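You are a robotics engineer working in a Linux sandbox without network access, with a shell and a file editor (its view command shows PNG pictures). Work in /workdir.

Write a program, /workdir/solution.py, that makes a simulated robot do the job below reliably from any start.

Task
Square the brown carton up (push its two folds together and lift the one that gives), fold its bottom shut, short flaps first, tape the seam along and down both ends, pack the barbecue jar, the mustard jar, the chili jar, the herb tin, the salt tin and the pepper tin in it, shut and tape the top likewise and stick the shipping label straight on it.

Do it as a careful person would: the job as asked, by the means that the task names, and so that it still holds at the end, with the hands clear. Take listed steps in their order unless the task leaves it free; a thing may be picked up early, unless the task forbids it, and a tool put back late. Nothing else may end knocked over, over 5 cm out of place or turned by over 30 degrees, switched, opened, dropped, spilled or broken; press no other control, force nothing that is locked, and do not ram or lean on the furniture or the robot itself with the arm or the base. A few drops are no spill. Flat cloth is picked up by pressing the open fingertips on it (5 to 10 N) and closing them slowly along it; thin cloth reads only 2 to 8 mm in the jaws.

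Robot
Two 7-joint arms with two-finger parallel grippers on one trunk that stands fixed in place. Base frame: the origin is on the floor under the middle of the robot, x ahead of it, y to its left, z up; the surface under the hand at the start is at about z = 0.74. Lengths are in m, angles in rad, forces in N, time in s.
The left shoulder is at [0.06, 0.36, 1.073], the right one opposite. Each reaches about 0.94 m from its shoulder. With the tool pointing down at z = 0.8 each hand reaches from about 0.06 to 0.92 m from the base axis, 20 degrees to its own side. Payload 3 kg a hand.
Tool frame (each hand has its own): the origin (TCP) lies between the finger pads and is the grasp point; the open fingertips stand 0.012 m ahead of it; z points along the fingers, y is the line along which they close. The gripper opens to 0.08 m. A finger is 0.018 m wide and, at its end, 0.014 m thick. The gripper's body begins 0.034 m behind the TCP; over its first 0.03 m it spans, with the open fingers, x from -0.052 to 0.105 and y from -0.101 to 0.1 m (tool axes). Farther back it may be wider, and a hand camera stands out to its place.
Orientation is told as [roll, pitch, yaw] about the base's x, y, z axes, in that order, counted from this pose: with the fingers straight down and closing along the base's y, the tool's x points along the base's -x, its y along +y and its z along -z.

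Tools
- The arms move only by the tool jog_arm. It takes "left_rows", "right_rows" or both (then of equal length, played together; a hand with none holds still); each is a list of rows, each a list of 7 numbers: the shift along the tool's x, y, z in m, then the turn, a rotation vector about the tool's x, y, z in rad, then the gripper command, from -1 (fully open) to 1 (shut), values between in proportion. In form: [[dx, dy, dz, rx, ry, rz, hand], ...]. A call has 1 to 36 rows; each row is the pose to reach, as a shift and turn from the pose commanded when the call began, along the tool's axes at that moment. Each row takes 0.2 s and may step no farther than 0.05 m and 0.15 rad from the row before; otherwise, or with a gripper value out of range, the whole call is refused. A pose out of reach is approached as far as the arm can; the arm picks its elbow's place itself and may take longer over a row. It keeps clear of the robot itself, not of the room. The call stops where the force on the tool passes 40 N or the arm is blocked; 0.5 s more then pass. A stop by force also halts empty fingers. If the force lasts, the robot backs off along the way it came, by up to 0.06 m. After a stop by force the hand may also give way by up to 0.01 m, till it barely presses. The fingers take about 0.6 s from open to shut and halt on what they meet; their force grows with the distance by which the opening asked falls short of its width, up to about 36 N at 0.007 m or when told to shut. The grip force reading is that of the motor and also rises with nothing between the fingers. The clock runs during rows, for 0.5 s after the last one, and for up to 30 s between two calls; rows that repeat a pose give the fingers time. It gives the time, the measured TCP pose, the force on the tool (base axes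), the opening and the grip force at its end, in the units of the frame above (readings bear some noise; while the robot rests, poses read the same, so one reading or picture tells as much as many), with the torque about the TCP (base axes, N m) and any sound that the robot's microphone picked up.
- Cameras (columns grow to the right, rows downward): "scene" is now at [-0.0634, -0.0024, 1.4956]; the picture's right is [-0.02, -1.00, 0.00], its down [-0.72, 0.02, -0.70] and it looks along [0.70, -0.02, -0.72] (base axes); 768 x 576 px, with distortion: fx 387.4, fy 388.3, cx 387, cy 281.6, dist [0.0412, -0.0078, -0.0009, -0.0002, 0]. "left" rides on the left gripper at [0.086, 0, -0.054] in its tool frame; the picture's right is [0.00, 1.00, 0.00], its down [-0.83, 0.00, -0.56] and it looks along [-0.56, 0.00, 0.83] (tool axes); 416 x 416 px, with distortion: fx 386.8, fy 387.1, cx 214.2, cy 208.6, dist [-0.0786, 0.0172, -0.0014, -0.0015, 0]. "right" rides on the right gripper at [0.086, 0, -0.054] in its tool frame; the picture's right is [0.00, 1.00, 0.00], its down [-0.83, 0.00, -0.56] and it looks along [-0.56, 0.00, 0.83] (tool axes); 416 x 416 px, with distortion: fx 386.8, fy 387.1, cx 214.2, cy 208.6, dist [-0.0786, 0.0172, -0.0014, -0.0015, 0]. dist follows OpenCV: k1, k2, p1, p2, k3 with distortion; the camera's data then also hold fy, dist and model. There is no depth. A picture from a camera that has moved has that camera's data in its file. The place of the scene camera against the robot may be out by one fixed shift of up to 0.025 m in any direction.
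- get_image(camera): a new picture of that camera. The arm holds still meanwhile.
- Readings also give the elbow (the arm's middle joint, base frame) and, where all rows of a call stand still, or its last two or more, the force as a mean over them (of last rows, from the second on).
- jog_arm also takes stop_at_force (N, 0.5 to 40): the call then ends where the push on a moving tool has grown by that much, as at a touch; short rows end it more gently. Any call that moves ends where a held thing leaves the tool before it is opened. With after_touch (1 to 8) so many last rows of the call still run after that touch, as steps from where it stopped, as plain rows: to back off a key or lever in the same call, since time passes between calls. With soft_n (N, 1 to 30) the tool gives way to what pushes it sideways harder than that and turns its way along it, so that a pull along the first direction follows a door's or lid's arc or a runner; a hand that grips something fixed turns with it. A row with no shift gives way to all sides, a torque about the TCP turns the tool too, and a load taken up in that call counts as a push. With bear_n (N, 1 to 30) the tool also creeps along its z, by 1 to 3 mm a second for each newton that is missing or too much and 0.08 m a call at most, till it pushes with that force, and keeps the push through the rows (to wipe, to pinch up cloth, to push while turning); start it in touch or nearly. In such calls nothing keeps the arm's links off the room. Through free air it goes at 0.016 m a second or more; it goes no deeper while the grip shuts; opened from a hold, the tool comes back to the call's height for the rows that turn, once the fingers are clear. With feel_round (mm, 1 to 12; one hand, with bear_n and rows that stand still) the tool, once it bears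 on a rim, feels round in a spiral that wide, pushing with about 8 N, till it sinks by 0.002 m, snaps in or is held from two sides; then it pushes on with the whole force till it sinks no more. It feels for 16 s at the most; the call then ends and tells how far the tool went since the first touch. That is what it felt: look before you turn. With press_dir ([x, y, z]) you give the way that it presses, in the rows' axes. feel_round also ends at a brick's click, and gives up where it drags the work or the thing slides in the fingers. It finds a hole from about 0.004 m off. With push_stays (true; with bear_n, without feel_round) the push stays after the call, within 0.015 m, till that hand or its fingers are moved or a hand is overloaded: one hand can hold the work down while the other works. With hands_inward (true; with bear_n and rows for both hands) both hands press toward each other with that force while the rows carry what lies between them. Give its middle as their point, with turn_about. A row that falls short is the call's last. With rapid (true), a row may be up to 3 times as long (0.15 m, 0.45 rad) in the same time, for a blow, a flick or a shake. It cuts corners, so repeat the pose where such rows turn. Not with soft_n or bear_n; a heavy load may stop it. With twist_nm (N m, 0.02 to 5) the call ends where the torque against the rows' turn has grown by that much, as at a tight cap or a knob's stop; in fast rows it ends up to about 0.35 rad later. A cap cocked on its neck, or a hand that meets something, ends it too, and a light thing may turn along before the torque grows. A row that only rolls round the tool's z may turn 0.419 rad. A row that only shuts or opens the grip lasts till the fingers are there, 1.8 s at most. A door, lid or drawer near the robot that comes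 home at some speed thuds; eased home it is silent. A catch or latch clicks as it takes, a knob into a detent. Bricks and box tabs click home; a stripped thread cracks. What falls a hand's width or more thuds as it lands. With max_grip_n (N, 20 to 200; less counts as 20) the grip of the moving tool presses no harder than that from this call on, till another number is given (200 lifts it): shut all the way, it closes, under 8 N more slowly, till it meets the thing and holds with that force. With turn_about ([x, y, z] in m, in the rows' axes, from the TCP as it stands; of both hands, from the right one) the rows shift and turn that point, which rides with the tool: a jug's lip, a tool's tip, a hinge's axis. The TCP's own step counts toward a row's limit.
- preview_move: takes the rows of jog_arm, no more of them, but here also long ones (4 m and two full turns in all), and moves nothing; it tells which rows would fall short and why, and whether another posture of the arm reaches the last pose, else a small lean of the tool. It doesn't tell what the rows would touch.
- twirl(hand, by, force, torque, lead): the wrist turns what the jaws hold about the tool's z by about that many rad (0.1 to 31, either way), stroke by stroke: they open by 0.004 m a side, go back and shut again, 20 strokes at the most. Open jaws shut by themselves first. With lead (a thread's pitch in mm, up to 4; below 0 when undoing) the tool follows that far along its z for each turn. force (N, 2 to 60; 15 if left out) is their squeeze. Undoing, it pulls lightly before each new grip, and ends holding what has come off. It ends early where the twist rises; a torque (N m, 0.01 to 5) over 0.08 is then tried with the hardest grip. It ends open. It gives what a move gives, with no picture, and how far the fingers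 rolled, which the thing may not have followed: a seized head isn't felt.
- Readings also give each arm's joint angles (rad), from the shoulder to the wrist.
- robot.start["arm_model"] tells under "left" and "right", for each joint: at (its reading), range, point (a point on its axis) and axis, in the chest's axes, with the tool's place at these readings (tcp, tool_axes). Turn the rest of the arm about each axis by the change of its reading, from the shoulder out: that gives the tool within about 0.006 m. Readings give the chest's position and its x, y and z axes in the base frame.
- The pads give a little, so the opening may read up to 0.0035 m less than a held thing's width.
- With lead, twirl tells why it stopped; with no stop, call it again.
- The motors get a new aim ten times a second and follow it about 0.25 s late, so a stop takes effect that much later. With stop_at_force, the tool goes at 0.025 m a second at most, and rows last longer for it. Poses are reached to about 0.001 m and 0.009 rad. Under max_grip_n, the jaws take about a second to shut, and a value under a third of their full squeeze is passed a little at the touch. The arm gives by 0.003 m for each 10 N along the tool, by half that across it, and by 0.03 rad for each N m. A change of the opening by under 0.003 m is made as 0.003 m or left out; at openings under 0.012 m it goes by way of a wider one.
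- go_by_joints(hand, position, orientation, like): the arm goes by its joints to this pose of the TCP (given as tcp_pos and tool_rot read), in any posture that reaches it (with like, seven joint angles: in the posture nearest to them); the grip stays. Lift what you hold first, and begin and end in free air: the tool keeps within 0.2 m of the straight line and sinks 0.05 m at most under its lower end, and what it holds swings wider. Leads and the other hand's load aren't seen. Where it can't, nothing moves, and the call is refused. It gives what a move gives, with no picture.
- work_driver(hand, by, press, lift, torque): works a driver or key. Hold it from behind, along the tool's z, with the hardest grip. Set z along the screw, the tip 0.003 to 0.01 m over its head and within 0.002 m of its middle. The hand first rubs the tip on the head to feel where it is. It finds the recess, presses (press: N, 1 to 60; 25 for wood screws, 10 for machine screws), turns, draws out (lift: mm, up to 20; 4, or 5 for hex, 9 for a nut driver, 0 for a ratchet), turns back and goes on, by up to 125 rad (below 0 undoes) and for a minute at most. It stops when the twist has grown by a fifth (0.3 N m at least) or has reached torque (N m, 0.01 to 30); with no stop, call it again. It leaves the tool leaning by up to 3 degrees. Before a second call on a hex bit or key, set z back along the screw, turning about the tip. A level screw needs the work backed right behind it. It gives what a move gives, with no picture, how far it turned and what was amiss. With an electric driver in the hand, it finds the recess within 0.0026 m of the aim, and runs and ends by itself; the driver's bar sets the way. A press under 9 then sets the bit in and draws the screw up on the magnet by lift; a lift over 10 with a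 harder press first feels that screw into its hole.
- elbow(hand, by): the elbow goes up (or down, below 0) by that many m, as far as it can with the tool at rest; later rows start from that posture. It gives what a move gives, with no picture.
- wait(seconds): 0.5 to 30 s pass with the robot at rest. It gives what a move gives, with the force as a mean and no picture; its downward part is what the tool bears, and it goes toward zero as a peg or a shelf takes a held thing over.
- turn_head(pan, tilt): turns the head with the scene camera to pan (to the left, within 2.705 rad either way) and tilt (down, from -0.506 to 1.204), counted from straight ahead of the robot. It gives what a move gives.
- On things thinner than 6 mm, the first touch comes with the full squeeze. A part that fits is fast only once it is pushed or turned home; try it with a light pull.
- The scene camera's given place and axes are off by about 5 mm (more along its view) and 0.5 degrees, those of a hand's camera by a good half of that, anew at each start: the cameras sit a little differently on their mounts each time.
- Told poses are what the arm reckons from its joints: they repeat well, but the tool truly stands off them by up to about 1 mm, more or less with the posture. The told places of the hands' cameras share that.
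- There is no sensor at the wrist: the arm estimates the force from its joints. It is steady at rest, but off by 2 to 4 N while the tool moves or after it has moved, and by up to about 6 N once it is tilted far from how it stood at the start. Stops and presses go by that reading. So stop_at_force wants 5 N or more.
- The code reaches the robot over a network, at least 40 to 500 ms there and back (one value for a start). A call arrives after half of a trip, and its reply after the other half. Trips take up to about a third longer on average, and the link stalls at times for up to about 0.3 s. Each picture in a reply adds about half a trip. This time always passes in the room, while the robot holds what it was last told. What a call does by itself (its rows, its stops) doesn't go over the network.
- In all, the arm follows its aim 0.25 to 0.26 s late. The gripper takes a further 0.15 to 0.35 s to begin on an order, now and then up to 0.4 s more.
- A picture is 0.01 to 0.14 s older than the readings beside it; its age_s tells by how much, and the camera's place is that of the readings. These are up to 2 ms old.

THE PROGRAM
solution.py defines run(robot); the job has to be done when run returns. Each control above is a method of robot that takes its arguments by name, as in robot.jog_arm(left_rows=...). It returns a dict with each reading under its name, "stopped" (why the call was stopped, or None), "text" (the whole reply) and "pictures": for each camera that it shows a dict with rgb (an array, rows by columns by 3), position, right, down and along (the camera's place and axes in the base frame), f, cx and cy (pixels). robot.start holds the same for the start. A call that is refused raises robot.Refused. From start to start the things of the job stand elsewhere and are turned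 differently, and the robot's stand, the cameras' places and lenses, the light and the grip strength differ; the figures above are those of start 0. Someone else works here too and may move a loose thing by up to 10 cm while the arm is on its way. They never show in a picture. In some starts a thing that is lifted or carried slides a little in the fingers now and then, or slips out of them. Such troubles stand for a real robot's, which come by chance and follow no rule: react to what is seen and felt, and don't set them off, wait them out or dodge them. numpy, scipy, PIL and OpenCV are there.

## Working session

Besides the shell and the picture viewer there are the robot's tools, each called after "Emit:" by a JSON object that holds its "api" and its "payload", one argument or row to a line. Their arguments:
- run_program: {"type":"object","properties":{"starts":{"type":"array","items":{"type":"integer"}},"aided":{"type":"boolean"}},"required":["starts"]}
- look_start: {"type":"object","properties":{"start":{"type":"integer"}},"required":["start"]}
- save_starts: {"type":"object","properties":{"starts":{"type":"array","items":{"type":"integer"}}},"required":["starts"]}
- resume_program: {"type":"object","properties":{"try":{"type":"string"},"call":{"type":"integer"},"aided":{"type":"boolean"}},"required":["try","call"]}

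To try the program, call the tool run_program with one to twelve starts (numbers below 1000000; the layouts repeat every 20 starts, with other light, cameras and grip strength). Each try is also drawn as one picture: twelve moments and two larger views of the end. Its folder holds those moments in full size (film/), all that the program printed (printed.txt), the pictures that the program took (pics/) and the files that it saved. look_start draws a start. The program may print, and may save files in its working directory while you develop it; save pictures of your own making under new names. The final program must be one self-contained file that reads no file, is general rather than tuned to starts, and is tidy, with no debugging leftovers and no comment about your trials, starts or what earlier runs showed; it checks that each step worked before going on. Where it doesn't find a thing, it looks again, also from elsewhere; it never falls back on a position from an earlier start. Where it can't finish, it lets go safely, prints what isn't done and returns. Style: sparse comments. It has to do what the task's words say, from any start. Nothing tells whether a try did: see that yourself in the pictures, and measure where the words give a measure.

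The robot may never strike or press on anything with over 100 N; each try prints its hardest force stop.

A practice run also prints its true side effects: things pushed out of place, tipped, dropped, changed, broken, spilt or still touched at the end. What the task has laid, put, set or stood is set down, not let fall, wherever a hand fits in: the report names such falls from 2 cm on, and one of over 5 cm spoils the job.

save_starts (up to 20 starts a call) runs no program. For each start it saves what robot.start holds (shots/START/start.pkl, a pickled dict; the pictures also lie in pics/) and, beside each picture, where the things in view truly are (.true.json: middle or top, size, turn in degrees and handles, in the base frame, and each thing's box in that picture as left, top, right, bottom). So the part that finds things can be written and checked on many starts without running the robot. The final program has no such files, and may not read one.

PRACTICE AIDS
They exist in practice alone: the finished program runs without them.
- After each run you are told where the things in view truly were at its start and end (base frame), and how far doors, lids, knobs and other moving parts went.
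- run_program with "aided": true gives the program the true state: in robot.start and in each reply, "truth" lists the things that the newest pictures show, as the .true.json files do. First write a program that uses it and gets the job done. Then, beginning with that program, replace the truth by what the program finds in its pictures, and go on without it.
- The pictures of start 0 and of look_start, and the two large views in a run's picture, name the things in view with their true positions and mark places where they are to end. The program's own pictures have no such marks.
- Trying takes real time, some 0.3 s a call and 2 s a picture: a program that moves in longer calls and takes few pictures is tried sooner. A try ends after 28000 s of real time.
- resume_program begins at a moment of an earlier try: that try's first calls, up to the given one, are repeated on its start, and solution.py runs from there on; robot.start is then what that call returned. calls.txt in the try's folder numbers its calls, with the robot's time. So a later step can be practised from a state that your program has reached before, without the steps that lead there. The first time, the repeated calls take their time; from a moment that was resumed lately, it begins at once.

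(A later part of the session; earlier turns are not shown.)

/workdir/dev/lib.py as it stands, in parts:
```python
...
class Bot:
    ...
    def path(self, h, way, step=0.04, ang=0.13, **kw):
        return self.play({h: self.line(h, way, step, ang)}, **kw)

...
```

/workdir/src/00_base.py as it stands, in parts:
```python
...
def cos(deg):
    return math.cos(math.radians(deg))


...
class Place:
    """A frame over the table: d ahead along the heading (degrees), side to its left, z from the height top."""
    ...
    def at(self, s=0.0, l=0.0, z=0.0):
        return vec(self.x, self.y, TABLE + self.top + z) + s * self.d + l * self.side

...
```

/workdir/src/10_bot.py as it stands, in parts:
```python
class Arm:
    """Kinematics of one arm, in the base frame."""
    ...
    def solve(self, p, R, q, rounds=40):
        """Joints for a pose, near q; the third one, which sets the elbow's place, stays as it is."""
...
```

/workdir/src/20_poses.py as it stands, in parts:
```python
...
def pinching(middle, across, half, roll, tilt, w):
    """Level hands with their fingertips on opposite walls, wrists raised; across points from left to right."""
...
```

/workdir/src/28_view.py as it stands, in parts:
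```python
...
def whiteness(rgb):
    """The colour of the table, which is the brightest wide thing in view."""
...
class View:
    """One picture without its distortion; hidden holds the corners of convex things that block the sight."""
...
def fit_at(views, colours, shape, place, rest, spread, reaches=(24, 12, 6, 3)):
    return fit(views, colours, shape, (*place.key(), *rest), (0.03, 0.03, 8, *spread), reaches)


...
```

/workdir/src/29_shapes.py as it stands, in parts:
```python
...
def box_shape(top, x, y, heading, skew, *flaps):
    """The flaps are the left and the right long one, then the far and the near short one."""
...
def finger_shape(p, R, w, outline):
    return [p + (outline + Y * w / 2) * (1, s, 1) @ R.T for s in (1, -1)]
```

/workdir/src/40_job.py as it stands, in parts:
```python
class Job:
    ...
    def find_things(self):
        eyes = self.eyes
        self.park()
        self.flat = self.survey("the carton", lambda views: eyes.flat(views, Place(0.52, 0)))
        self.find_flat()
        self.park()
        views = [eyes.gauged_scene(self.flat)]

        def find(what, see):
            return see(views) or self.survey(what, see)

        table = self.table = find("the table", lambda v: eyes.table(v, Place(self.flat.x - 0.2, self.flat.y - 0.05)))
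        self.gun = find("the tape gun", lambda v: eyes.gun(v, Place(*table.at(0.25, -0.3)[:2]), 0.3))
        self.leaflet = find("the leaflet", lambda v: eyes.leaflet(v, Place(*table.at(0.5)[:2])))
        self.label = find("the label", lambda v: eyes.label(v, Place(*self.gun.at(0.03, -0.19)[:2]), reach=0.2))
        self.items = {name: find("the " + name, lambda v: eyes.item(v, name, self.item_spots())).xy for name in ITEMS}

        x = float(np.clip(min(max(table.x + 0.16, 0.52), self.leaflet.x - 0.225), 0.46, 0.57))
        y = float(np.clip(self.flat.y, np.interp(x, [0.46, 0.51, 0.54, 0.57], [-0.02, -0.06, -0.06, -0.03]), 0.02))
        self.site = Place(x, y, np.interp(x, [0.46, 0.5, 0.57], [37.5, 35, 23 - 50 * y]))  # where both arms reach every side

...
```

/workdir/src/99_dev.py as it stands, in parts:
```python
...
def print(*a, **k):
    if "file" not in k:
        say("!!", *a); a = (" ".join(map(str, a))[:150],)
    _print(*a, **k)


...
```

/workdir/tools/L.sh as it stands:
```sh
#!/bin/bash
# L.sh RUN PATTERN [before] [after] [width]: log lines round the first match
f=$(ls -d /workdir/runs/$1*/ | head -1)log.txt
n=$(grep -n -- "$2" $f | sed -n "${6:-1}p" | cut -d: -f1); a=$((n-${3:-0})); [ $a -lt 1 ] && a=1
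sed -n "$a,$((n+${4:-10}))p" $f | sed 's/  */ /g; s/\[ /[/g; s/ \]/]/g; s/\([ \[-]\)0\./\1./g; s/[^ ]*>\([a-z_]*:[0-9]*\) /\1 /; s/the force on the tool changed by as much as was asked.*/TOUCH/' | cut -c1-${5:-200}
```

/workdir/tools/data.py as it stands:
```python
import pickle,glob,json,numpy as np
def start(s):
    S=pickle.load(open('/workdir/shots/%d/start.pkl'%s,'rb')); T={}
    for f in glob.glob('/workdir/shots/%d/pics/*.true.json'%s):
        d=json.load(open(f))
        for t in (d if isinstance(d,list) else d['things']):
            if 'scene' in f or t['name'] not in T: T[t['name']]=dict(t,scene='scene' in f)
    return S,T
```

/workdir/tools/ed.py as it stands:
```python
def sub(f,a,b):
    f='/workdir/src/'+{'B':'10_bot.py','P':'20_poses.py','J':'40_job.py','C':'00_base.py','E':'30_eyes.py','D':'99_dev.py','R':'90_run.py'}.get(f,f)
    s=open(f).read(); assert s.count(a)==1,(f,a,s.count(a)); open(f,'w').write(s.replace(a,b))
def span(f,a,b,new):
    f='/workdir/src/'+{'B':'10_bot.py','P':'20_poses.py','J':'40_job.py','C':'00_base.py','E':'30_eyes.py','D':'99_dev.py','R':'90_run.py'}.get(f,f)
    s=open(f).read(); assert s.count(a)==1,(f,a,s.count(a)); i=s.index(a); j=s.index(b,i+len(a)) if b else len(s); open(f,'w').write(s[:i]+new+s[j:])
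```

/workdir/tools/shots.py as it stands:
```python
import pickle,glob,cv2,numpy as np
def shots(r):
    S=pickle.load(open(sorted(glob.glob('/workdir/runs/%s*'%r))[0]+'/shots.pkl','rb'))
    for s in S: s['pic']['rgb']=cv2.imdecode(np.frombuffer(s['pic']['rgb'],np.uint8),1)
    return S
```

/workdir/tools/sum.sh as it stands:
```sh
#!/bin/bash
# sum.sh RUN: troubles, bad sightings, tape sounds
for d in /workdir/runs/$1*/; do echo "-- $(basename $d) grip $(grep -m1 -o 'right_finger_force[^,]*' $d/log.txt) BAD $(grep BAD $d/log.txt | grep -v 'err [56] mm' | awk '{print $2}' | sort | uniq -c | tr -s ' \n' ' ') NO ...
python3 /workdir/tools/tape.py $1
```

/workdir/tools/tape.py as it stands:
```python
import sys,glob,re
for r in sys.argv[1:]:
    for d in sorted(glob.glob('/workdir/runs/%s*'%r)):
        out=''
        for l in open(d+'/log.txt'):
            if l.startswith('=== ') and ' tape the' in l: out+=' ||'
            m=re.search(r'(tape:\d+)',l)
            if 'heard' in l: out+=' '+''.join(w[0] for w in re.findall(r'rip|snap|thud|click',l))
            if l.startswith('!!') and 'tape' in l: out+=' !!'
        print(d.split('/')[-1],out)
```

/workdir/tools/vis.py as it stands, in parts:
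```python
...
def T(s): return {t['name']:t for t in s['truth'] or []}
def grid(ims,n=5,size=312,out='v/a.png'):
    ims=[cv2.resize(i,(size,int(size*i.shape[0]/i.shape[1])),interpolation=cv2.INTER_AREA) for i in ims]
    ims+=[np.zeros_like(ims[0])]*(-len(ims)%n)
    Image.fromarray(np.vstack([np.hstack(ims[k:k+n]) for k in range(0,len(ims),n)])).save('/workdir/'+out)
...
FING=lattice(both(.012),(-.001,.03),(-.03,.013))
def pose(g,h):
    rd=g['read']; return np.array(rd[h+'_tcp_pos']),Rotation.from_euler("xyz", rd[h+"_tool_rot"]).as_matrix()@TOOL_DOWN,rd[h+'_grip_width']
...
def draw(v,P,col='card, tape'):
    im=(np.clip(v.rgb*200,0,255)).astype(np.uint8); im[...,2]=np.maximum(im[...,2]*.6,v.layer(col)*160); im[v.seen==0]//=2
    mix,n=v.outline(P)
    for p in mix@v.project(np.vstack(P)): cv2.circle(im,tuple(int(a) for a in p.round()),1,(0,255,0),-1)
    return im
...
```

View /workdir/runs/075_start41/film.png

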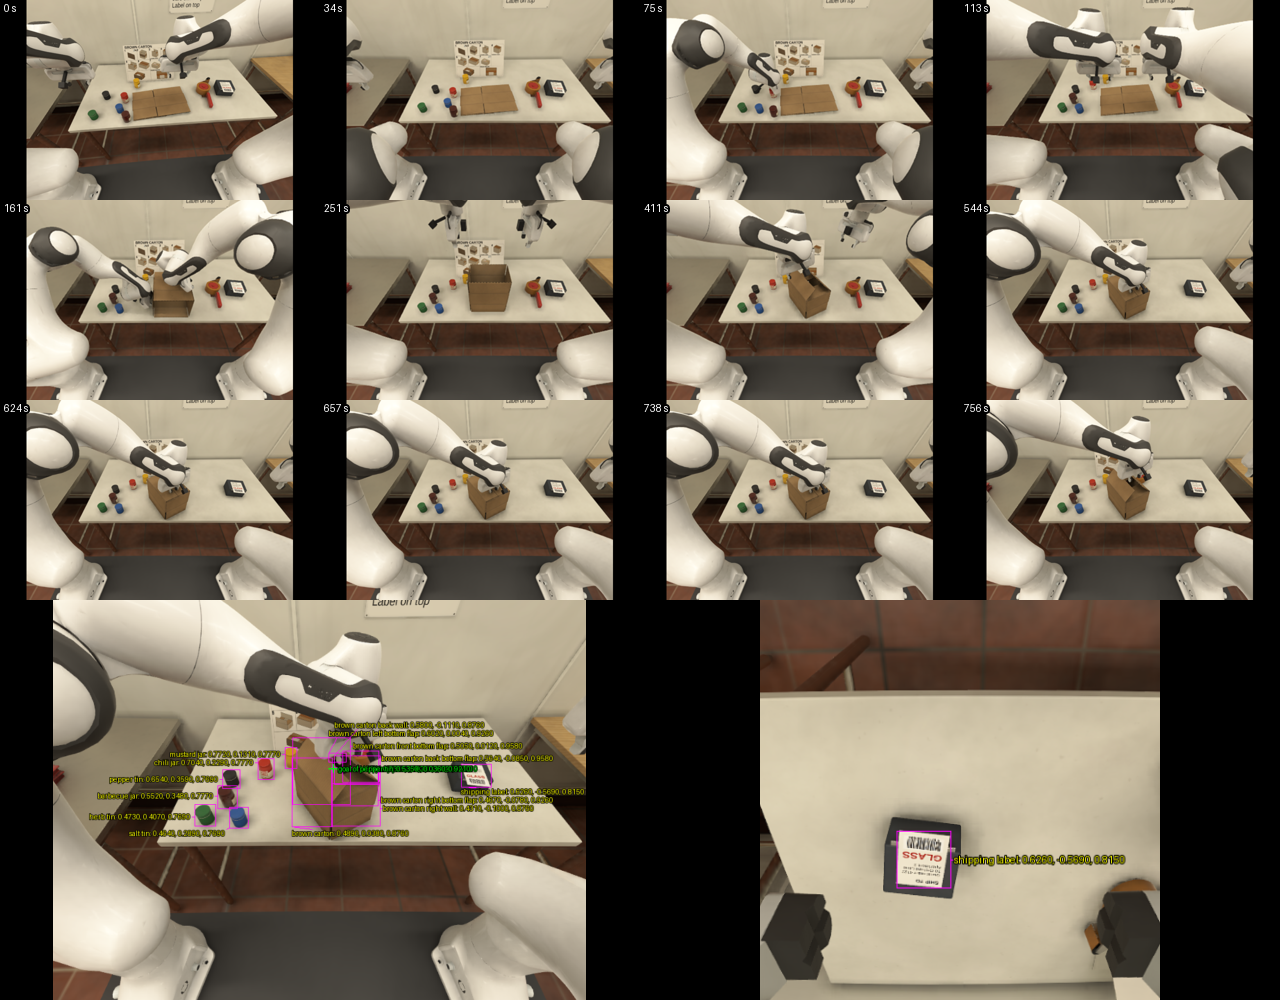

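```bash
cd /workdir && cat tools/vis.py | head -40; python3 - <<'E'
import sys; sys.path.insert(0,'/workdir/tools')
from vis import *
S=shots('075_start41'); ims=[]
for s in S:
    if s['call']>225:
        t=T(s).get('red tape gun')
        if t and len(ims)<6: print(s['call'],s['cam'],{k:v for k,v in t.items() if k not in('name',)}); ims.append(s['pic']['rgb'])
print([ (s['call'],s['cam']) for s in S if s['call']>225][:14])
ims+= [s['pic']['rgb'] for s in S if s['call']>225][:3]
grid(ims,3,400)
E
```

```text
"""offline helpers: the program's namespace and true models"""
import sys,glob,pickle; sys.path.insert(0,'/workdir/tools')
from shots import *
from data import start
from PIL import Image
exec(''.join(open(f).read() for f in sorted(glob.glob('/workdir/src/[0-9]*.py')) if 'dev' not in f and '90_' not in f))
np.set_printoptions(precision=3,suppress=True,linewidth=200)
def T(s): return {t['name']:t for t in s['truth'] or []}
def grid(ims,n=5,size=312,out='v/a.png'):
    ims=[cv2.resize(i,(size,int(size*i.shape[0]/i.shape[1])),interpolation=cv2.INTER_AREA) for i in ims]
    ims+=[np.zeros_like(ims[0])]*(-len(ims)%n)
    Image.fromarray(np.vstack([np.hstack(ims[k:k+n]) for k in range(0,len(ims),n)])).save('/workdir/'+out)
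from functools import partial
FING=lattice(both(.012),(-.001,.03),(-.03,.013))
def pose(g,h):
    rd=g['read']; return np.array(rd[h+'_tcp_pos']),Rotation.from_euler("xyz", rd[h+"_tool_rot"]).as_matrix()@TOOL_DOWN,rd[h+'_grip_width']
def calib(S):
    W={};SH={h:[] for h in HANDS}
    for g in S:
        h=g['cam']; W.setdefault(h,whiteness(g['pic']['rgb']))
        if h!='scene' and pose(g,h)[2]>0.074:
            v=View(g['pic'],W[h],np.zeros(3)); parts=finger_shape(*pose(g,h),PAD_OUTLINE)
            q,sh=fit([v],'dark',lambda *t:[p-np.array(t)@v.axes for p in parts],(0,0,0),(.004,.004,.006)); SH[h].append([*q,sh])
    return W,{h:np.array(a) for h,a in SH.items()}
def draw(v,P,col='card, tape'):
    im=(np.clip(v.rgb*200,0,255)).astype(np.uint8); im[...,2]=np.maximum(im[...,2]*.6,v.layer(col)*160); im[v.seen==0]//=2
    mix,n=v.outline(P)
    for p in mix@v.project(np.vstack(P)): cv2.circle(im,tuple(int(a) for a in p.round()),1,(0,255,0),-1)
    return im
RUNS=['053_start0','053_start4','053_start6','053_start9','047_start11']
def groups(r):
    S=shots(r); W,SH=calib(S); C={h:np.median(a[a[:,3]>=np.median(a[:,3]),:3],0) for h,a in SH.items()}; k=0
    while k<len(S):
        s=S[k]; grp=[s]
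        if k+1<len(S) and S[k+1].get('what')==s.get('what') and S[k+1]['call']==s['call']+1: grp.append(S[k+1])
        k+=len(grp); t={}
        for g in grp: t.update(T(g))
        if s['cam']=='scene' or 'what' not in s: continue
        yield s,t,[View(g['pic'],W[g['cam']],C[g['cam']],finger_shape(*pose(g,g['cam']),FING)) for g in grp]
[(234, 'left'), (235, 'right'), (248, 'right'), (253, 'right'), (256, 'right'), (258, 'right'), (261, 'scene'), (264, 'right'), (266, 'right'), (269, 'scene'), (272, 'right'), (274, 'right'), (277, 'scene'), (280, 'right')]
```

View /workdir/v/a.png

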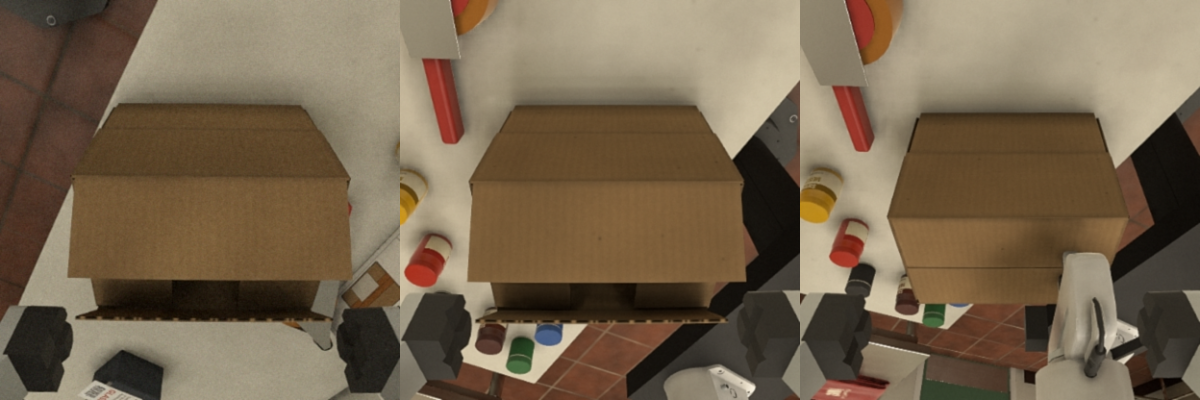

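```bash
cd /workdir && tools/L.sh 075_start51 "=== 8" 0 14 250; echo; tools/L.sh 065_start11 "=== 8" 0 16 200 | grep move_box; echo; tools/L.sh 075_start42 "out of the way" 12 14 220; tools/sum.sh 075 2>/dev/null | cut -c1-200 | head -40
```

```text
=== 8 turn the carton upright (after call 400)
 401 710.0 stand_over:993 | r [.497 -.45 1.046] F[0 1 0] w0.0599 q[-.4 -.3 .2 2.4 .1 1. -.3]
 402 714.1 stand_over:994 | l [.354 .128 1.144] F[0 0 -1] w0.0799 q[.4 -.6 .2 2.4 .1 1.3 -.3] | r [.565 -.169 1.144] F[0 -1 1] w0.0799 q[. -.1 .3 2. . 1.2 -1.9]
 403 715.8 stand_over:994 | l [.355 .108 1.146] F[0 0 -2] w0.0799 q[.5 -.6 .2 2.4 .1 1.3 -.3] | r [.566 -.146 1.146] F[0 -1 1] w0.0799 q[. -. .4 1.9 . 1.3 -1.9]
 see box [.46 -.019 39.787] S0.90 .90 err 4 mm -.2 deg [90. 91. 90. 90.] | bw=92.3 lw=87.7 rw=87.7
 406 718.0 move_box:1238 | l [.355 .131 1.145] F[-1 -1 -1] w0.0799 q[.4 -.6 .2 2.4 .1 1.3 -.3] | r [.566 -.169 1.146] F[-1 2 1] w0.0799 q[. -.1 .3 2. . 1.2 -1.9]
 407 721.8 move_box:1238 | l [.382 .131 1.047] F[0 0 1] w0.0700 q[.8 -.7 -.3 3. 2.6 .5 -3.] | r [.539 -.169 1.046] F[-1 2 -2] w0.0699 q[-.2 .4 .3 1.8 .9 1.9 -2.4]
 408 722.8 move_box:1238 | l [.381 .074 1.046] F[1 0 0] w0.0700 q[.9 -.5 -.2 2.9 2.9 .6 -3.] | r [.539 -.113 1.046] F[0 0 -2] w0.0699 q[-.2 .4 .3 1.8 .9 1.8 -2.3]
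 409 725.1 move_box:1240 | l [.382 .075 .909] F[1 1 0] w0.0700 q[1.9 -.1 -1.3 2.9 2.9 1.1 -3.1] | r [.538 -.114 .879] F[1 1 0] w0.0699 q[-.1 .8 .3 1.8 .8 1.6 -2.5] >> left hand out of reach, approached as far as the arm can: row 5 (row 5: joint 5 at 
!! turn the carton upright: a move fell short (out of reach)
 410 726.6 let_go:925 | l [.382 .074 .909] F[1 1 0] w0.0799 q[1.9 -.1 -1.3 2.9 2.9 1.1 -3.1] | r [.538 -.115 .879] F[0 1 0] w0.0799 q[-.1 .8 .3 1.8 .8 1.6 -2.5]
 411 727.9 let_go:926 | l [.364 .095 .942] F[1 0 -1] w0.0799 q[1.6 -.5 -1.2 3. 2.8 .9 -3.4] | r [.557 -.137 .915] F[-1 0 -2] w0.0799 q[-.2 .7 .3 1.7 .8 1.7 -2.5] >> left hand out of reach, approached as far as the arm can: row 3 (row 3: the arm would
 412 729.4 let_go:927 | l [.364 .096 1.04] F[1 0 0] w0.0799 q[1. -.6 -.4 2.9 2.9 .5 -3.2] | r [.557 -.137 1.04] F[1 0 -3] w0.0799 q[-.2 .5 .3 1.8 .9 1.8 -2.3]
 413 730.2 stand_over:993 | l [.364 .096 1.046] F[2 0 -2] w0.0799 q[1. -.7 -.4 2.9 2.9 .5 -3.2] | r [.557 -.137 1.046] F[1 1 -3] w0.0799 q[-.2 .5 .3 1.8 .9 1.8 -2.3]
 414 731.1 stand_over:994 | l [.364 .129 1.045] F[2 0 1] w0.0799 q[1. -.8 -.5 3. 2.7 .5 -3.1] | r [.557 -.17 1.045] F[0 1 -1] w0.0799 q[-.2 .5 .3 1.8 .9 1.9 -2.4]


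 155 247.5 stand_over:994 | l [.432 .169 1.146] F[2 -2 0] w0.0801 q[-. -.5 .4 2.3 .2 1.3 -.7] | r [.609 -.131 1.145] F[1 0 0] w0.0798 q[.3 .1 .1 1.8 -. 1.3 -1.7]
 156 248.3 stand_over:994 | l [.431 .157 1.146] F[0 -1 -1] w0.0801 q[. -.5 .4 2.3 .2 1.3 -.7] | r [.609 -.121 1.146] F[1 -1 0] w0.0798 q[.3 .1 .1 1.7 -. 1.3 -1.7]
 see box [.52 .019 32.334] S0.93 .93 err 1 mm .3 deg [-2. -1. -1. -.] | 
 159 249.4 flare:1305 | l [.431 .168 1.146] F[1 -1 -1] w0.0801 q[. -.5 .4 2.3 .2 1.3 -.7] | r [.609 -.132 1.146] F[0 -1 1] w0.0798 q[.3 .1 .1 1.7 -. 1.3 -1.7]
 160 251.1 flare:1305 | l [.485 .169 1.052] F[0 -2 0] w0.0000 q[. -.3 .4 2.5 .3 .8 -.8] | r [.554 -.132 1.052] F[0 0 -1] w0.0000 q[.3 . .1 2.1 .2 1.1 -1.9]
 161 252.4 flare:1305 | l [.484 .074 1.052] F[0 -1 -1] w0.0000 q[.1 -.2 .5 2.4 .3 .8 -.6] | r [.555 -.036 1.052] F[2 -1 1] w0.0000 q[.4 .2 .2 1.9 .2 1.1 -1.7]
 162 259.4 flare:1306 | l [.443 .141 .922] F[-1 3 4] w0.0000 q[. -.1 .5 2.6 .1 .6 -.5] | r [.598 -.105 .924] F[4 -6 3] w0.0000 q[.4 .3 .1 2. -. .8 -1.7]
 163 260.8 flare:1307 | l [.457 .118 1.041] F[1 -2 0] w0.0000 q[. -.2 .5 2.4 .2 1. -.6] | r [.583 -.081 1.042] F[2 0 -1] w0.0000 q[.4 .2 .1 1.9 -. 1. -1.6]
 164 261.8 stand_over:994 | l [.457 .169 1.041] F[-1 0 1] w0.0000 q[-. -.3 .4 2.5 .2 1. -.7] | r [.583 -.131 1.041] F[1 -1 1] w0.0000 q[.3 .1 .1 2. -. 1. -1.7]
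 165 263.0 stand_over:994 | l [.431 .169 1.146] F[1 -2 0] w0.0798 q[. -.5 .4 2.3 .2 1.3 -.7] | r [.609 -.131 1.146] F[1 -2 -1] w0.0798 q[.3 .1 .1 1.7 -. 1.3 -1.7]
 166 263.7 stand_over:994 | l [.431 .158 1.146] F[0 -3 0] w0.0798 q[. -.5 .4 2.3 .2 1.3 -.7] | r [.608 -.12 1.145] F[0 -1 0] w0.0798 q[.3 .1 .1 1.7 -. 1.3 -1.7]
 see box [.518 .019 32.063] L0.62 S0.75 .76 err 2 mm .1 deg [-59. -60. -1. -57.] | bbf=-59.2 fbf=-60.1
!! fold the bottom shut: the flaps aren't out of the way
 169 266.0 let_go:925 | l [.431 .158 1.146] F[1 -2 0] w0.0798 q[. -.5 .4 2.3 .2 1.3 -.7] | r [.608 -.12 1.145] F[0 -1 -1] w0.0798 q[.3 .1 .1 1.7 -. 1.3 -1.7]
 170 267.2 let_go:926 | l [.432 .158 1.206] F[0 -1 -1] w0.0798 q[. -.5 .4 2.2 .2 1.4 -.7] | r [.608 -.12 1.205] F[0 0 0] w0.0798 q[.3 .1 .1 1.6 -. 1.5 -1.7]
 171 267.9 stand_over:994 | l [.432 .168 1.206] F[2 -2 -1] w0.0798 q[-. -.5 .4 2.2 .2 1.4 -.7] | r [.608 -.131 1.205] F[0 -1 0] w0.0798 q[.3 .1 .1 1.6 -. 1.4 -1.7]
 172 269.1 stand_over:994 | l [.431 .169 1.145] F[2 -2 0] w0.0798 q[. -.5 .4 2.3 .2 1.3 -.7] | r [.606 -.131 1.146] F[1 -1 0] w0.0798 q[.3 .1 .1 1.8 -. 1.3 -1.7]
 173 269.9 stand_over:994 | l [.431 .159 1.145] F[1 -2 1] w0.0798 q[. -.5 .4 2.3 .2 1.3 -.7] | r [.605 -.121 1.145] F[1 -1 1] w0.0798 q[.3 .1 .1 1.7 -. 1.3 -1.7]
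 see box [.518 .02 32.004] S0.83 .83 err 2 mm .0 deg [-60. -60. -1. -55.] | bbf=-59.2 fbf=-60.1
 176 271.0 fold_short:1316 | l [.431 .169 1.146] F[0 0 2] w0.0798 q[. -.5 .4 2.3 .2 1.3 -.7] | r [.605 -.13 1.146] F[0 0 -1] w0.0798 q[.3 .1 .1 1.8 -. 1.3 -1.7]
 177 274.0 fold_short:1316 | l [.647 .153 1.05] F[0 -4 1] w0.0000 q[.1 .3 .3 1.8 -.1 1.1 -2.2] | r [.334 -.15 1.007] F[1 -1 0] w0.0000 q[.4 -.6 .3 2.8 .2 .9 -.1]
 178 275.1 fold_short:1316 | l [.647 .1 1.049] F[1 -2 -2] w0.0000 q[.1 .3 .3 1.7 -.1 1.1 -2.1] | r [.336 -.094 1.006] F[2 -1 0] w0.0000 q[.4 -.4 .4 2.7 .2 .9 .]
 179 276.3 fold_short:1317 | l [.646 .1 .999] F[1 -1 1] w0.0000 q[.1 .4 .3 1.8 -.1 1. -2.1] | r [.335 -.094 .957] F[2 -1 -2] w0.0000 q[.4 -.3 .4 2.7 .2 .7 .1]
 180 281.1 fold_short:1318 | l [.576 .055 .93] F[-2 -5 5] w0.0000 q[.1 .4 .4 1.9 .1 1. -2.1] | r [.458 -.016 .929] F[4 1 3] w0.0000 q[.3 .1 .4 2.5 -.2 .3 .3]
 181 291.7 fold_short:1319 | l [.576 .055 .93] F[-2 -5 4] w0.0000 q[.1 .4 .4 1.9 .1 1. -2.1] | r [.458 -.016 .928] F[4 1 3] w0.0000 q[.3 .1 .4 2.5 -.2 .3 .3]
 182 294.6 fold_short:1320 | l [.592 .066 .986] F[-1 -3 1] w0.0000 q[.1 .3 .4 1.9 . 1. -2.1] | r [.443 -.026 .985] F[1 -1 -1] w0.0000 q[.3 -.1 .4 2.4 . .6 .1]
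 183 295.6 stand_over:993 | l [.592 .067 1.046] F[0 -1 -2] w0.0000 q[.1 .3 .4 1.8 .1 1.2 -2.1] | r [.444 -.026 1.044] F[1 -1 0] w0.0000 q[.3 -.2 .4 2.4 .1 .8 .1]
-- 075_start41 grip  BAD  NONE  36 gun  reseat 0
-- 075_start42 grip  BAD  1 box 1 flat 1 item  NONE  2 item 1 label  reseat 0
-- 075_start43 grip  BAD  NONE  1 label  reseat 0
-- 075_start44 grip  BAD  NONE  1 label  reseat 0
-- 075_start47 grip  BAD  NONE  1 label  reseat 0
-- 075_start49 grip  BAD  NONE  1 label  reseat 0
-- 075_start51 grip  BAD  NONE  reseat 0
-- 075_start53 grip  BAD  2 item  NONE  1 label  reseat 0
-- 075_start54 grip  BAD  3 item  NONE  1 label  reseat 0
-- 075_start56 grip  BAD  1 flat 3 item  NONE  1 label  reseat 0
-- 075_start57 grip  BAD  1 flat  NONE  1 label  reseat 0
-- 075_start59 grip  BAD  1 item  NONE  1 label  reseat 0
075_start41  || t !! !! !! !! !!
075_start42  || r r r r rr rr rr r r r s || r r r r rr rr r r r r r srsrs
075_start43  || r r r r rr rr rr r r r s || r r r r rr rr rr r r r s
075_start44  || r r r r rr rr rr r r r s || r r r r rr rr rr r r r r s
075_start47  || r r rr r rr rr rr r r r s || r r r r rr rr rr r r r s
075_start49  || t !! r r rr r rr rr rr r r s || r r rr r rr rr r r r rsr s
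075_start51  || r r rr r rr rr rr r r r s !! r r r r rr rr rr r r s
075_start53  || r r r r rr rr rr r r r s || r r r r rr rr rr r r r rsr srsrsrs
075_start54  || r r r r rr rr rr r r r s || r r r r r rr rr r r r r r s
075_start56  || r r r r r rr rr rr r r r s || r r rr r rr rr rr r r r s
075_start57  || r r r r rr rr rr r r s || r r r r rr rr r r r r sr s
075_start59  || r r r r r rr rr rr r r s || r r r r rr rr r r r r rsr s
```

```bash
cd /workdir && grep -h "see leaflet" runs/07[25]_*/log.txt | sed -E 's/ +/ /g' | cut -c13-80 | paste - - | head -12; for r in runs/06[56]_* runs/07[025]_*; do grep -A12 "=== 8" $r/log.txt 2>/dev/null| grep -E "see box|move_box" | sed -E 's/ +/ /g; s/\[ /[/g' | awk -v r=$(basename $r) '/see box/{b=$3" "$4" "$5} /move_box/{n++; if(n==4){match($0,/q\[[^]]*\]/); print r,b,substr($0,RSTART,RLENGTH)}}'; done | sort -k2 | head -14; grep -n "=== 8" -A12 runs/065_start11/log.txt | cut -c1-220 | sed -E 's/ +/ /g'
```

```text
 [ 0.818 0.038 12. ] 1.00 	 [0.844 0.004 4. ] 0.91 
 [0.874 0.049 4. ] 1.00 	 [ 0.775 -0.107 4. ] 0.90 
 [ 0.876 -0.035 -12. ] 1.00 	 [ 0.776 -0.093 8. ] 0.98 
 [0.876 0.001 4. ] 1.00 	 [ 0.815 -0.031 16. ] 1.00 
 [0.752 0.056 0. ] 0.96 	 [0.766 0.036 4. ] 0.94 
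 [0.844 0.01 4. ] 0.98 	 [0.825 0.045 4. ] 1.00 
 [0.875 0.052 4. ] 1.00 	 [ 0.874 -0.058 4. ] 1.00 
 [ 0.925 -0.044 0. ] 0.98 	 [ 0.735 -0.131 8. ] 0.96 
 [ 0.686 -0.124 12. ] 0.98 	 [ 0.818 -0.048 4. ] 0.96 
 [ 0.876 -0.107 4. ] 0.90 	 [ 0.875 -0.103 4. ] 0.88 
 [ 0.752 -0.051 4. ] 0.98 	 [ 0.827 0.042 12. ] 0.92 
075_start51 [0.46 -0.019 39.787] q[1.9 -0.1 -1.3 2.9 2.9 1.1 -3.1]
075_start42 [0.506 0.015 34.345] q[0.4 0.3 -0.1 2.8 2.5 1.3 -3.1]
075_start49 [0.507 -0.054 34.4 q[0.3 -0.3 0.3 2.7 2.6 0.7 -2.7]
072_start28 [0.51 -0.051 34.316] q[0.3 -0.3 0.3 2.7 2.6 0.7 -2.7]
075_start57 [0.511 -0.001 33.103] q[0.2 -0.4 0.3 2.8 2.4 0.8 -2.6]
072_start25 [0.513 -0.045 33.07 q[0.3 -0.3 0.3 2.7 2.5 0.8 -2.6]
072_start38 [0.513 0.025 31.197] q[0.1 -0.4 0.3 2.8 2.2 0.9 -2.5]
072_start32 [0.514 -0.056 32.29 q[0.6 0.4 -0. 2.6 2.6 1.2 -3.1]
072_start35 [0.514 0.031 31.615] q[0.1 -0.4 0.3 2.8 2.2 0.9 -2.5]
075_start59 [0.517 -0.027 32.833] q[0.2 -0.3 0.3 2.8 2.4 0.8 -2.6]
070_start2 [0.517 0.027 32.283] q[0.1 -0.4 0.3 2.8 2.2 0.9 -2.5]
070_start13 [0.518 -0.044 33.531] q[0.6 0.3 -0.1 2.7 2.6 1.2 -3.1]
072_start20 [0.518 0.022 30.252] q[0.1 -0.4 0.3 2.8 2.2 0.9 -2.5]
070_start17 [0.521 -0.004 30.907] q[0.2 -0.3 0.3 2.8 2.3 0.9 -2.5]
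341:=== 8 turn the carton upright (after call 322)
342- 323 681.9 270>find_box:996>seek:928>stand_over:982 | r [ 0.495 -0.449 1.046] F[-1 -1 2] w0.0600 q[-0.4 -0.3 0.2 2.4 0.1 1. -0.3]
343- 324 686.3 270>find_box:996>seek:928>stand_over:983 | l [0.353 0.132 1.145] F[ 0 -1 -1] w0.0800 q[ 0.4 -0.6 0.2 2.4 0.1 1.3 -0.3] | r [ 0.563 -0.167 1.145] F[-2 -2 1] w0.0800 q[ 0.1 -0.1 0.3 2. 0. 1.3 -1.9]
344- 325 687.4 270>find_box:996>seek:928>stand_over:983 | l [0.353 0.109 1.146] F[0 0 0] w0.0800 q[ 0.4 -0.6 0.2 2.4 0.1 1.3 -0.3] | r [ 0.563 -0.145 1.145] F[0 0 1] w0.0800 q[ 0.1 -0.1 0.3 1.9 0. 1.3 -1.9]
345- see box [ 0.458 -0.018 39.494] S0.81 0.81 err 3 mm 0.5 deg [90. 90. 90. 90.] | bw=92.2 lw=87.8 rw=87.8
346- 328 689.7 attempt:888>flip:1272>turn_over:1226 | l [0.353 0.132 1.146] F[ 0 -1 0] w0.0800 q[ 0.4 -0.6 0.2 2.4 0.1 1.3 -0.3] | r [ 0.563 -0.169 1.145] F[0 0 1] w0.0800 q[ 0.1 -0.1 0.3 2. 0. 1.2 -1.9]
347- 329 693.9 attempt:888>flip:1272>turn_over:1226 | l [0.379 0.132 1.047] F[ 2 0 -2] w0.0699 q[ 0.8 -0.7 -0.3 3. 2.6 0.5 -2.9] | r [ 0.536 -0.168 1.047] F[ 0 -2 0] w0.0699 q[-0.2 0.4 0.3 1.9 0.9 1.8 -2.4]
348- 330 695.4 attempt:888>flip:1272>turn_over:1226 | l [0.38 0.077 1.046] F[ 3 0 -1] w0.0699 q[ 0.9 -0.5 -0.2 2.9 2.8 0.6 -3. ] | r [ 0.536 -0.113 1.045] F[ 0 -3 1] w0.0699 q[-0.2 0.4 0.3 1.8 0.9 1.8 -2.3]
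349- 331 698.3 attempt:888>flip:1272>turn_over:1228 | l [0.38 0.077 0.847] F[ 3 0 -2] w0.0699 q[ 0.3 0.3 0.3 2.9 2.8 1.3 -3.2] | r [ 0.535 -0.113 0.846] F[ 0 -3 0] w0.0699 q[-0.1 0.8 0.3 1.8 0.8 1.6 -2.6]
350- 332 700.8 :888>flip:1272>turn_over:1229>carry:1215 | l [0.394 0.059 0.846] F[-8 15 2] w0.0699 q[ 0.3 0.3 0.3 2.8 2.9 1.3 -3.2] | r [ 0.523 -0.098 0.846] F[ 10 -16 0] w0.0699 q[-0.1 0.8 0.3 1.8 0.9 1.5 -2.6]
351- 333 708.9 :888>flip:1272>turn_over:1230>carry:1215 | l [0.402 0.06 0.941] F[-6 17 -2] w0.0699 q[-1.2 1. 1.4 2.8 2.8 0.7 -1.3] | r [ 0.521 -0.106 0.941] F[ 9 -19 -1] w0.0702 q[0.1 0.5 0.1 2. 1.1 1.6 0.3]
352- 334 710.4 :888>flip:1272>turn_over:1230>carry:1215 | l [0.403 0.06 0.942] F[-5 16 -2] w0.0702 q[-1.2 1.1 1.4 2.7 2.9 0.6 -1.1] | r [ 0.521 -0.106 0.942] F[ 10 -19 0] w0.0702 q[0.1 0.5 0.1 1.9 1. 1.7 0.6]
353- 335 713.5 attempt:888>flip:1272>turn_over:1232 | l [0.403 0.061 0.94 ] F[-5 15 -2] w0.0699 q[-1.9 0.1 2.4 2.8 2.7 1. 0.1] >> left hand out of reach, approached as far as the arm can: row 1
```

```bash
cd /workdir && cat tools/data.py | head -20; python3 - <<'E'
import sys; sys.path.insert(0,'/workdir/tools')
from vis import *
st=start(11); 
if isinstance(st,tuple): st=st[0]
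A=Arm(st,'left'); print(A.range)
for x,y,h,off in [(.46,-.02,39.8,0),(.46,-.02,37.5,0),(.46,-.02,35,0),(.46,-.02,30,0),(.46,-.02,39.8,.04),(.46,-.02,39.8,.06),(.46,-.05,39.8,0),(.506,.015,34.3,0),(.507,-.054,34.4,0),(.48,-.02,38.5,0)]:
    b=Place(x,y,h); out=[]
    for z,roll,half in ((.304,180,.111),(.104,180,.111),(.104,180,.082),(.2,180,.082),(.2,90,.082),(.2,0,.082),(.086,0,.111)):
        p,R,_=pinching(b.at(off*cos(180-roll),0,z),-b.side,half,roll,12,.07)[0]
        q=np.array([.3,.2,.2,2.8,2.4,1.,-3+(180-roll)/57.3]); q,e=A.solve(p,R,q,80)
        out.append("%.2f/%.2f/%d"%(q[3],q[4],e*1000))
    print(x,y,h,off,*out)
E
```

```text
import pickle,glob,json,numpy as np
def start(s):
    S=pickle.load(open('/workdir/shots/%d/start.pkl'%s,'rb')); T={}
    for f in glob.glob('/workdir/shots/%d/pics/*.true.json'%s):
        d=json.load(open(f))
        for t in (d if isinstance(d,list) else d['things']):
            if 'scene' in f or t['name'] not in T: T[t['name']]=dict(t,scene='scene' in f)
    return S,T
[[-2.862  2.862]
 [-1.728  1.728]
 [-2.862  2.862]
 [ 0.105  3.037]
 [-2.862  2.862]
 [-0.576  3.124]
 [-3.648  2.077]]
0.46 -0.02 39.8 0 2.89/2.80/0 2.87/2.83/6 2.79/2.83/15 2.85/2.83/19 2.89/2.83/19 2.85/2.83/19 2.84/2.83/2
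0.46 -0.02 37.5 0 2.89/2.70/0 2.86/2.77/0 2.78/2.81/0 2.84/2.82/0 2.89/2.81/0 2.84/2.82/0 2.83/2.75/0
0.46 -0.02 35 0 2.90/2.59/0 2.84/2.68/0 2.76/2.72/0 2.83/2.73/0 2.87/2.73/0 2.83/2.73/0 2.81/2.67/0
0.46 -0.02 30 0 2.89/2.40/0 2.80/2.50/0 2.73/2.56/0 2.81/2.56/0 2.84/2.56/0 2.81/2.56/0 2.78/2.49/0
0.46 -0.02 39.8 0.04 2.88/2.63/0 2.83/2.71/0 2.75/2.75/0 2.82/2.76/0 2.89/2.83/19 2.87/2.83/59 2.87/2.83/47
0.46 -0.02 39.8 0.06 2.86/2.55/0 2.80/2.64/0 2.73/2.69/0 2.80/2.69/0 2.89/2.83/19 2.87/2.83/80 2.88/2.83/71
0.46 -0.05 39.8 0 2.82/2.83/17 2.81/2.83/33 2.73/2.83/39 2.79/2.83/41 2.84/2.83/43 2.79/2.83/41 2.79/2.83/30
0.506 0.015 34.3 0 2.85/2.36/0 2.76/2.47/0 2.69/2.52/0 2.77/2.52/0 2.80/2.52/0 2.77/2.52/0 2.73/2.46/0
0.507 -0.054 34.4 0 2.72/2.58/0 2.67/2.68/0 2.59/2.71/0 2.65/2.70/0 2.69/2.71/0 2.65/2.70/0 2.65/2.67/0
0.48 -0.02 38.5 0 2.85/2.69/0 2.81/2.77/0 2.73/2.80/0 2.79/2.81/0 2.84/2.81/0 2.79/2.81/0 2.79/2.75/0
```

```bash
cd /workdir && python3 - <<'E'
import sys; sys.path.insert(0,'/workdir/tools')
from ed import *
sub('J','[-0.02, -0.06, -0.06, -0.03]','[0.0, -0.05, -0.06, -0.03]')
sub('J','[37.5, 35, 23 - 50 * y]','[35, 34.5, 23 - 50 * y]')
from vis import *
st=start(11)[0]; A=Arm(st,'left')
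for x in (.46,.48,.5,.51,.52,.54,.57):
    out=[]
    for y in (float(np.interp(x,[0.46, 0.51, 0.54, 0.57],[0.0, -0.05, -0.06, -0.03])),.02):
        h=np.interp(x,[0.46,0.5,0.57],[35,34.5,23-50*y]); b=Place(x-.003,y-.003,h+2.5)
        p,R,_=pinching(b.at(0,0,.2),-b.side,.082,90,12,.07)[0]; q,e=A.solve(p,R,[.3,.2,.2,2.8,2.4,1.,-1.4],80)
        out.append("y %.3f h %.1f q5 %.2f tcp %s"%(y,h,q[4],Place(x,y,h).at(-.28)[:2]))
    print(x,*out)
ims=[]
for r in ('075_start51','075_start53','075_start42'):
    S=shots(r); t=[s for s in S if s.get('what')=='tails']
    ims+=[s['pic']['rgb'] for s in (t[:2] if r[-2:]=='51' else t[-2:])]
S=shots('075_start42'); ims+=[s['pic']['rgb'] for s in S if s['call'] in(167,168)]
grid(ims,4,400)
E
grep -h "see taped" runs/07[025]_*/log.txt | sort | uniq -c
```

```text
0.46 y 0.000 h 35.0 q5 2.77 tcp [ 0.231 -0.161] y 0.020 h 35.0 q5 2.70 tcp [ 0.231 -0.141]
0.48 y -0.020 h 34.8 q5 2.78 tcp [ 0.25 -0.18] y 0.020 h 34.8 q5 2.65 tcp [ 0.25 -0.14]
0.5 y -0.040 h 34.5 q5 2.79 tcp [ 0.269 -0.199] y 0.020 h 34.5 q5 2.61 tcp [ 0.269 -0.139]
0.51 y -0.050 h 33.2 q5 2.75 tcp [ 0.276 -0.203] y 0.020 h 32.7 q5 2.54 tcp [ 0.274 -0.131]
0.52 y -0.053 h 32.0 q5 2.70 tcp [ 0.282 -0.202] y 0.020 h 30.9 q5 2.47 tcp [ 0.28  -0.124]
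0.54 y -0.060 h 29.6 q5 2.61 tcp [ 0.297 -0.198] y 0.020 h 27.4 q5 2.34 tcp [ 0.291 -0.109]
0.57 y -0.030 h 24.5 q5 2.35 tcp [ 0.315 -0.146] y 0.020 h 22.0 q5 2.17 tcp [ 0.31  -0.085]
      1    see taped 0.33
      2    see taped 0.85
      1    see taped 0.89
    206    see taped 1.00
```

View /workdir/v/a.png

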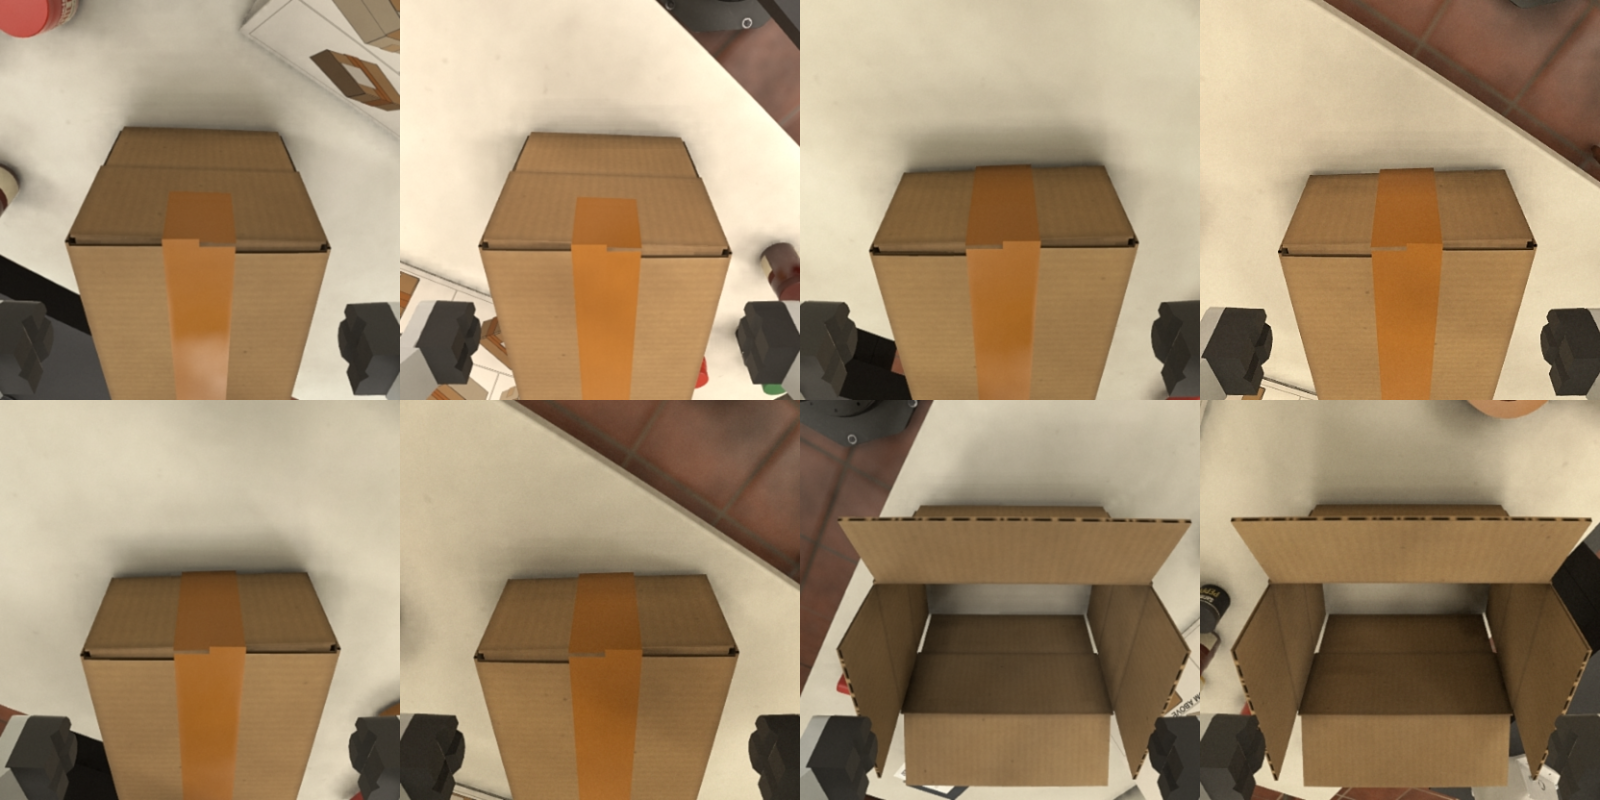

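```bash
cd /workdir && cat >> tools/vis.py <<'E'
def views_of(S,calls):
    out=[]
    for g in S:
        if g['call'] in calls:
            h=g['cam']; src=next((k for k in S if k['call']>=g['call'] and 'shifts' in k),None)
            sh=sorted(src['shifts'][h]); sh=np.median(sh[len(sh)//2:] or [(0,0,0,0)],0)[1:]
            out.append(View(g['pic'],src['white'].get(h,whiteness(g['pic']['rgb'])),sh,finger_shape(*pose(g,h),FING) if h!='scene' else ()))
    return out
E
python3 - <<'E'
import sys; sys.path.insert(0,'/workdir/tools')
from vis import *
S=shots('075_start42'); V=views_of(S,(167,168)); g=[s for s in S if s['call']==168][0]; print(g['guess'])
(k,top,fl)=g['guess']
for reaches in ((24,12,6,3),(12,6,3)):
    q,sh=fit_at(V,'card, tape',partial(box_shape,top),Place(*k),(0,*fl),(2,15,15,15,15),reaches); print(q,sh)
q,sh=fit_at(V,'card, tape',partial(box_shape,top),Place(*k),(0,*fl),(2,15,15,15,15))
grid([draw(v,box_shape(top,*q)) for v in V]+[draw(v,box_shape(top,*k,0,*fl)) for v in V],4,400)
E
```

```text
((0.5197652215052305, 0.018647548992839758, 32.333718206032565), 0.1897, (-60, -60, np.float64(-0.5254766390575804), np.float64(-0.1119692480090254)))
[  0.518   0.019  32.129   1.63  -59.602 -59.641   0.23    0.982] 0.7465034965034965
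[  0.518   0.019  32.129   1.626 -59.604 -59.639   0.21    0.99 ] 0.7482517482517482
```

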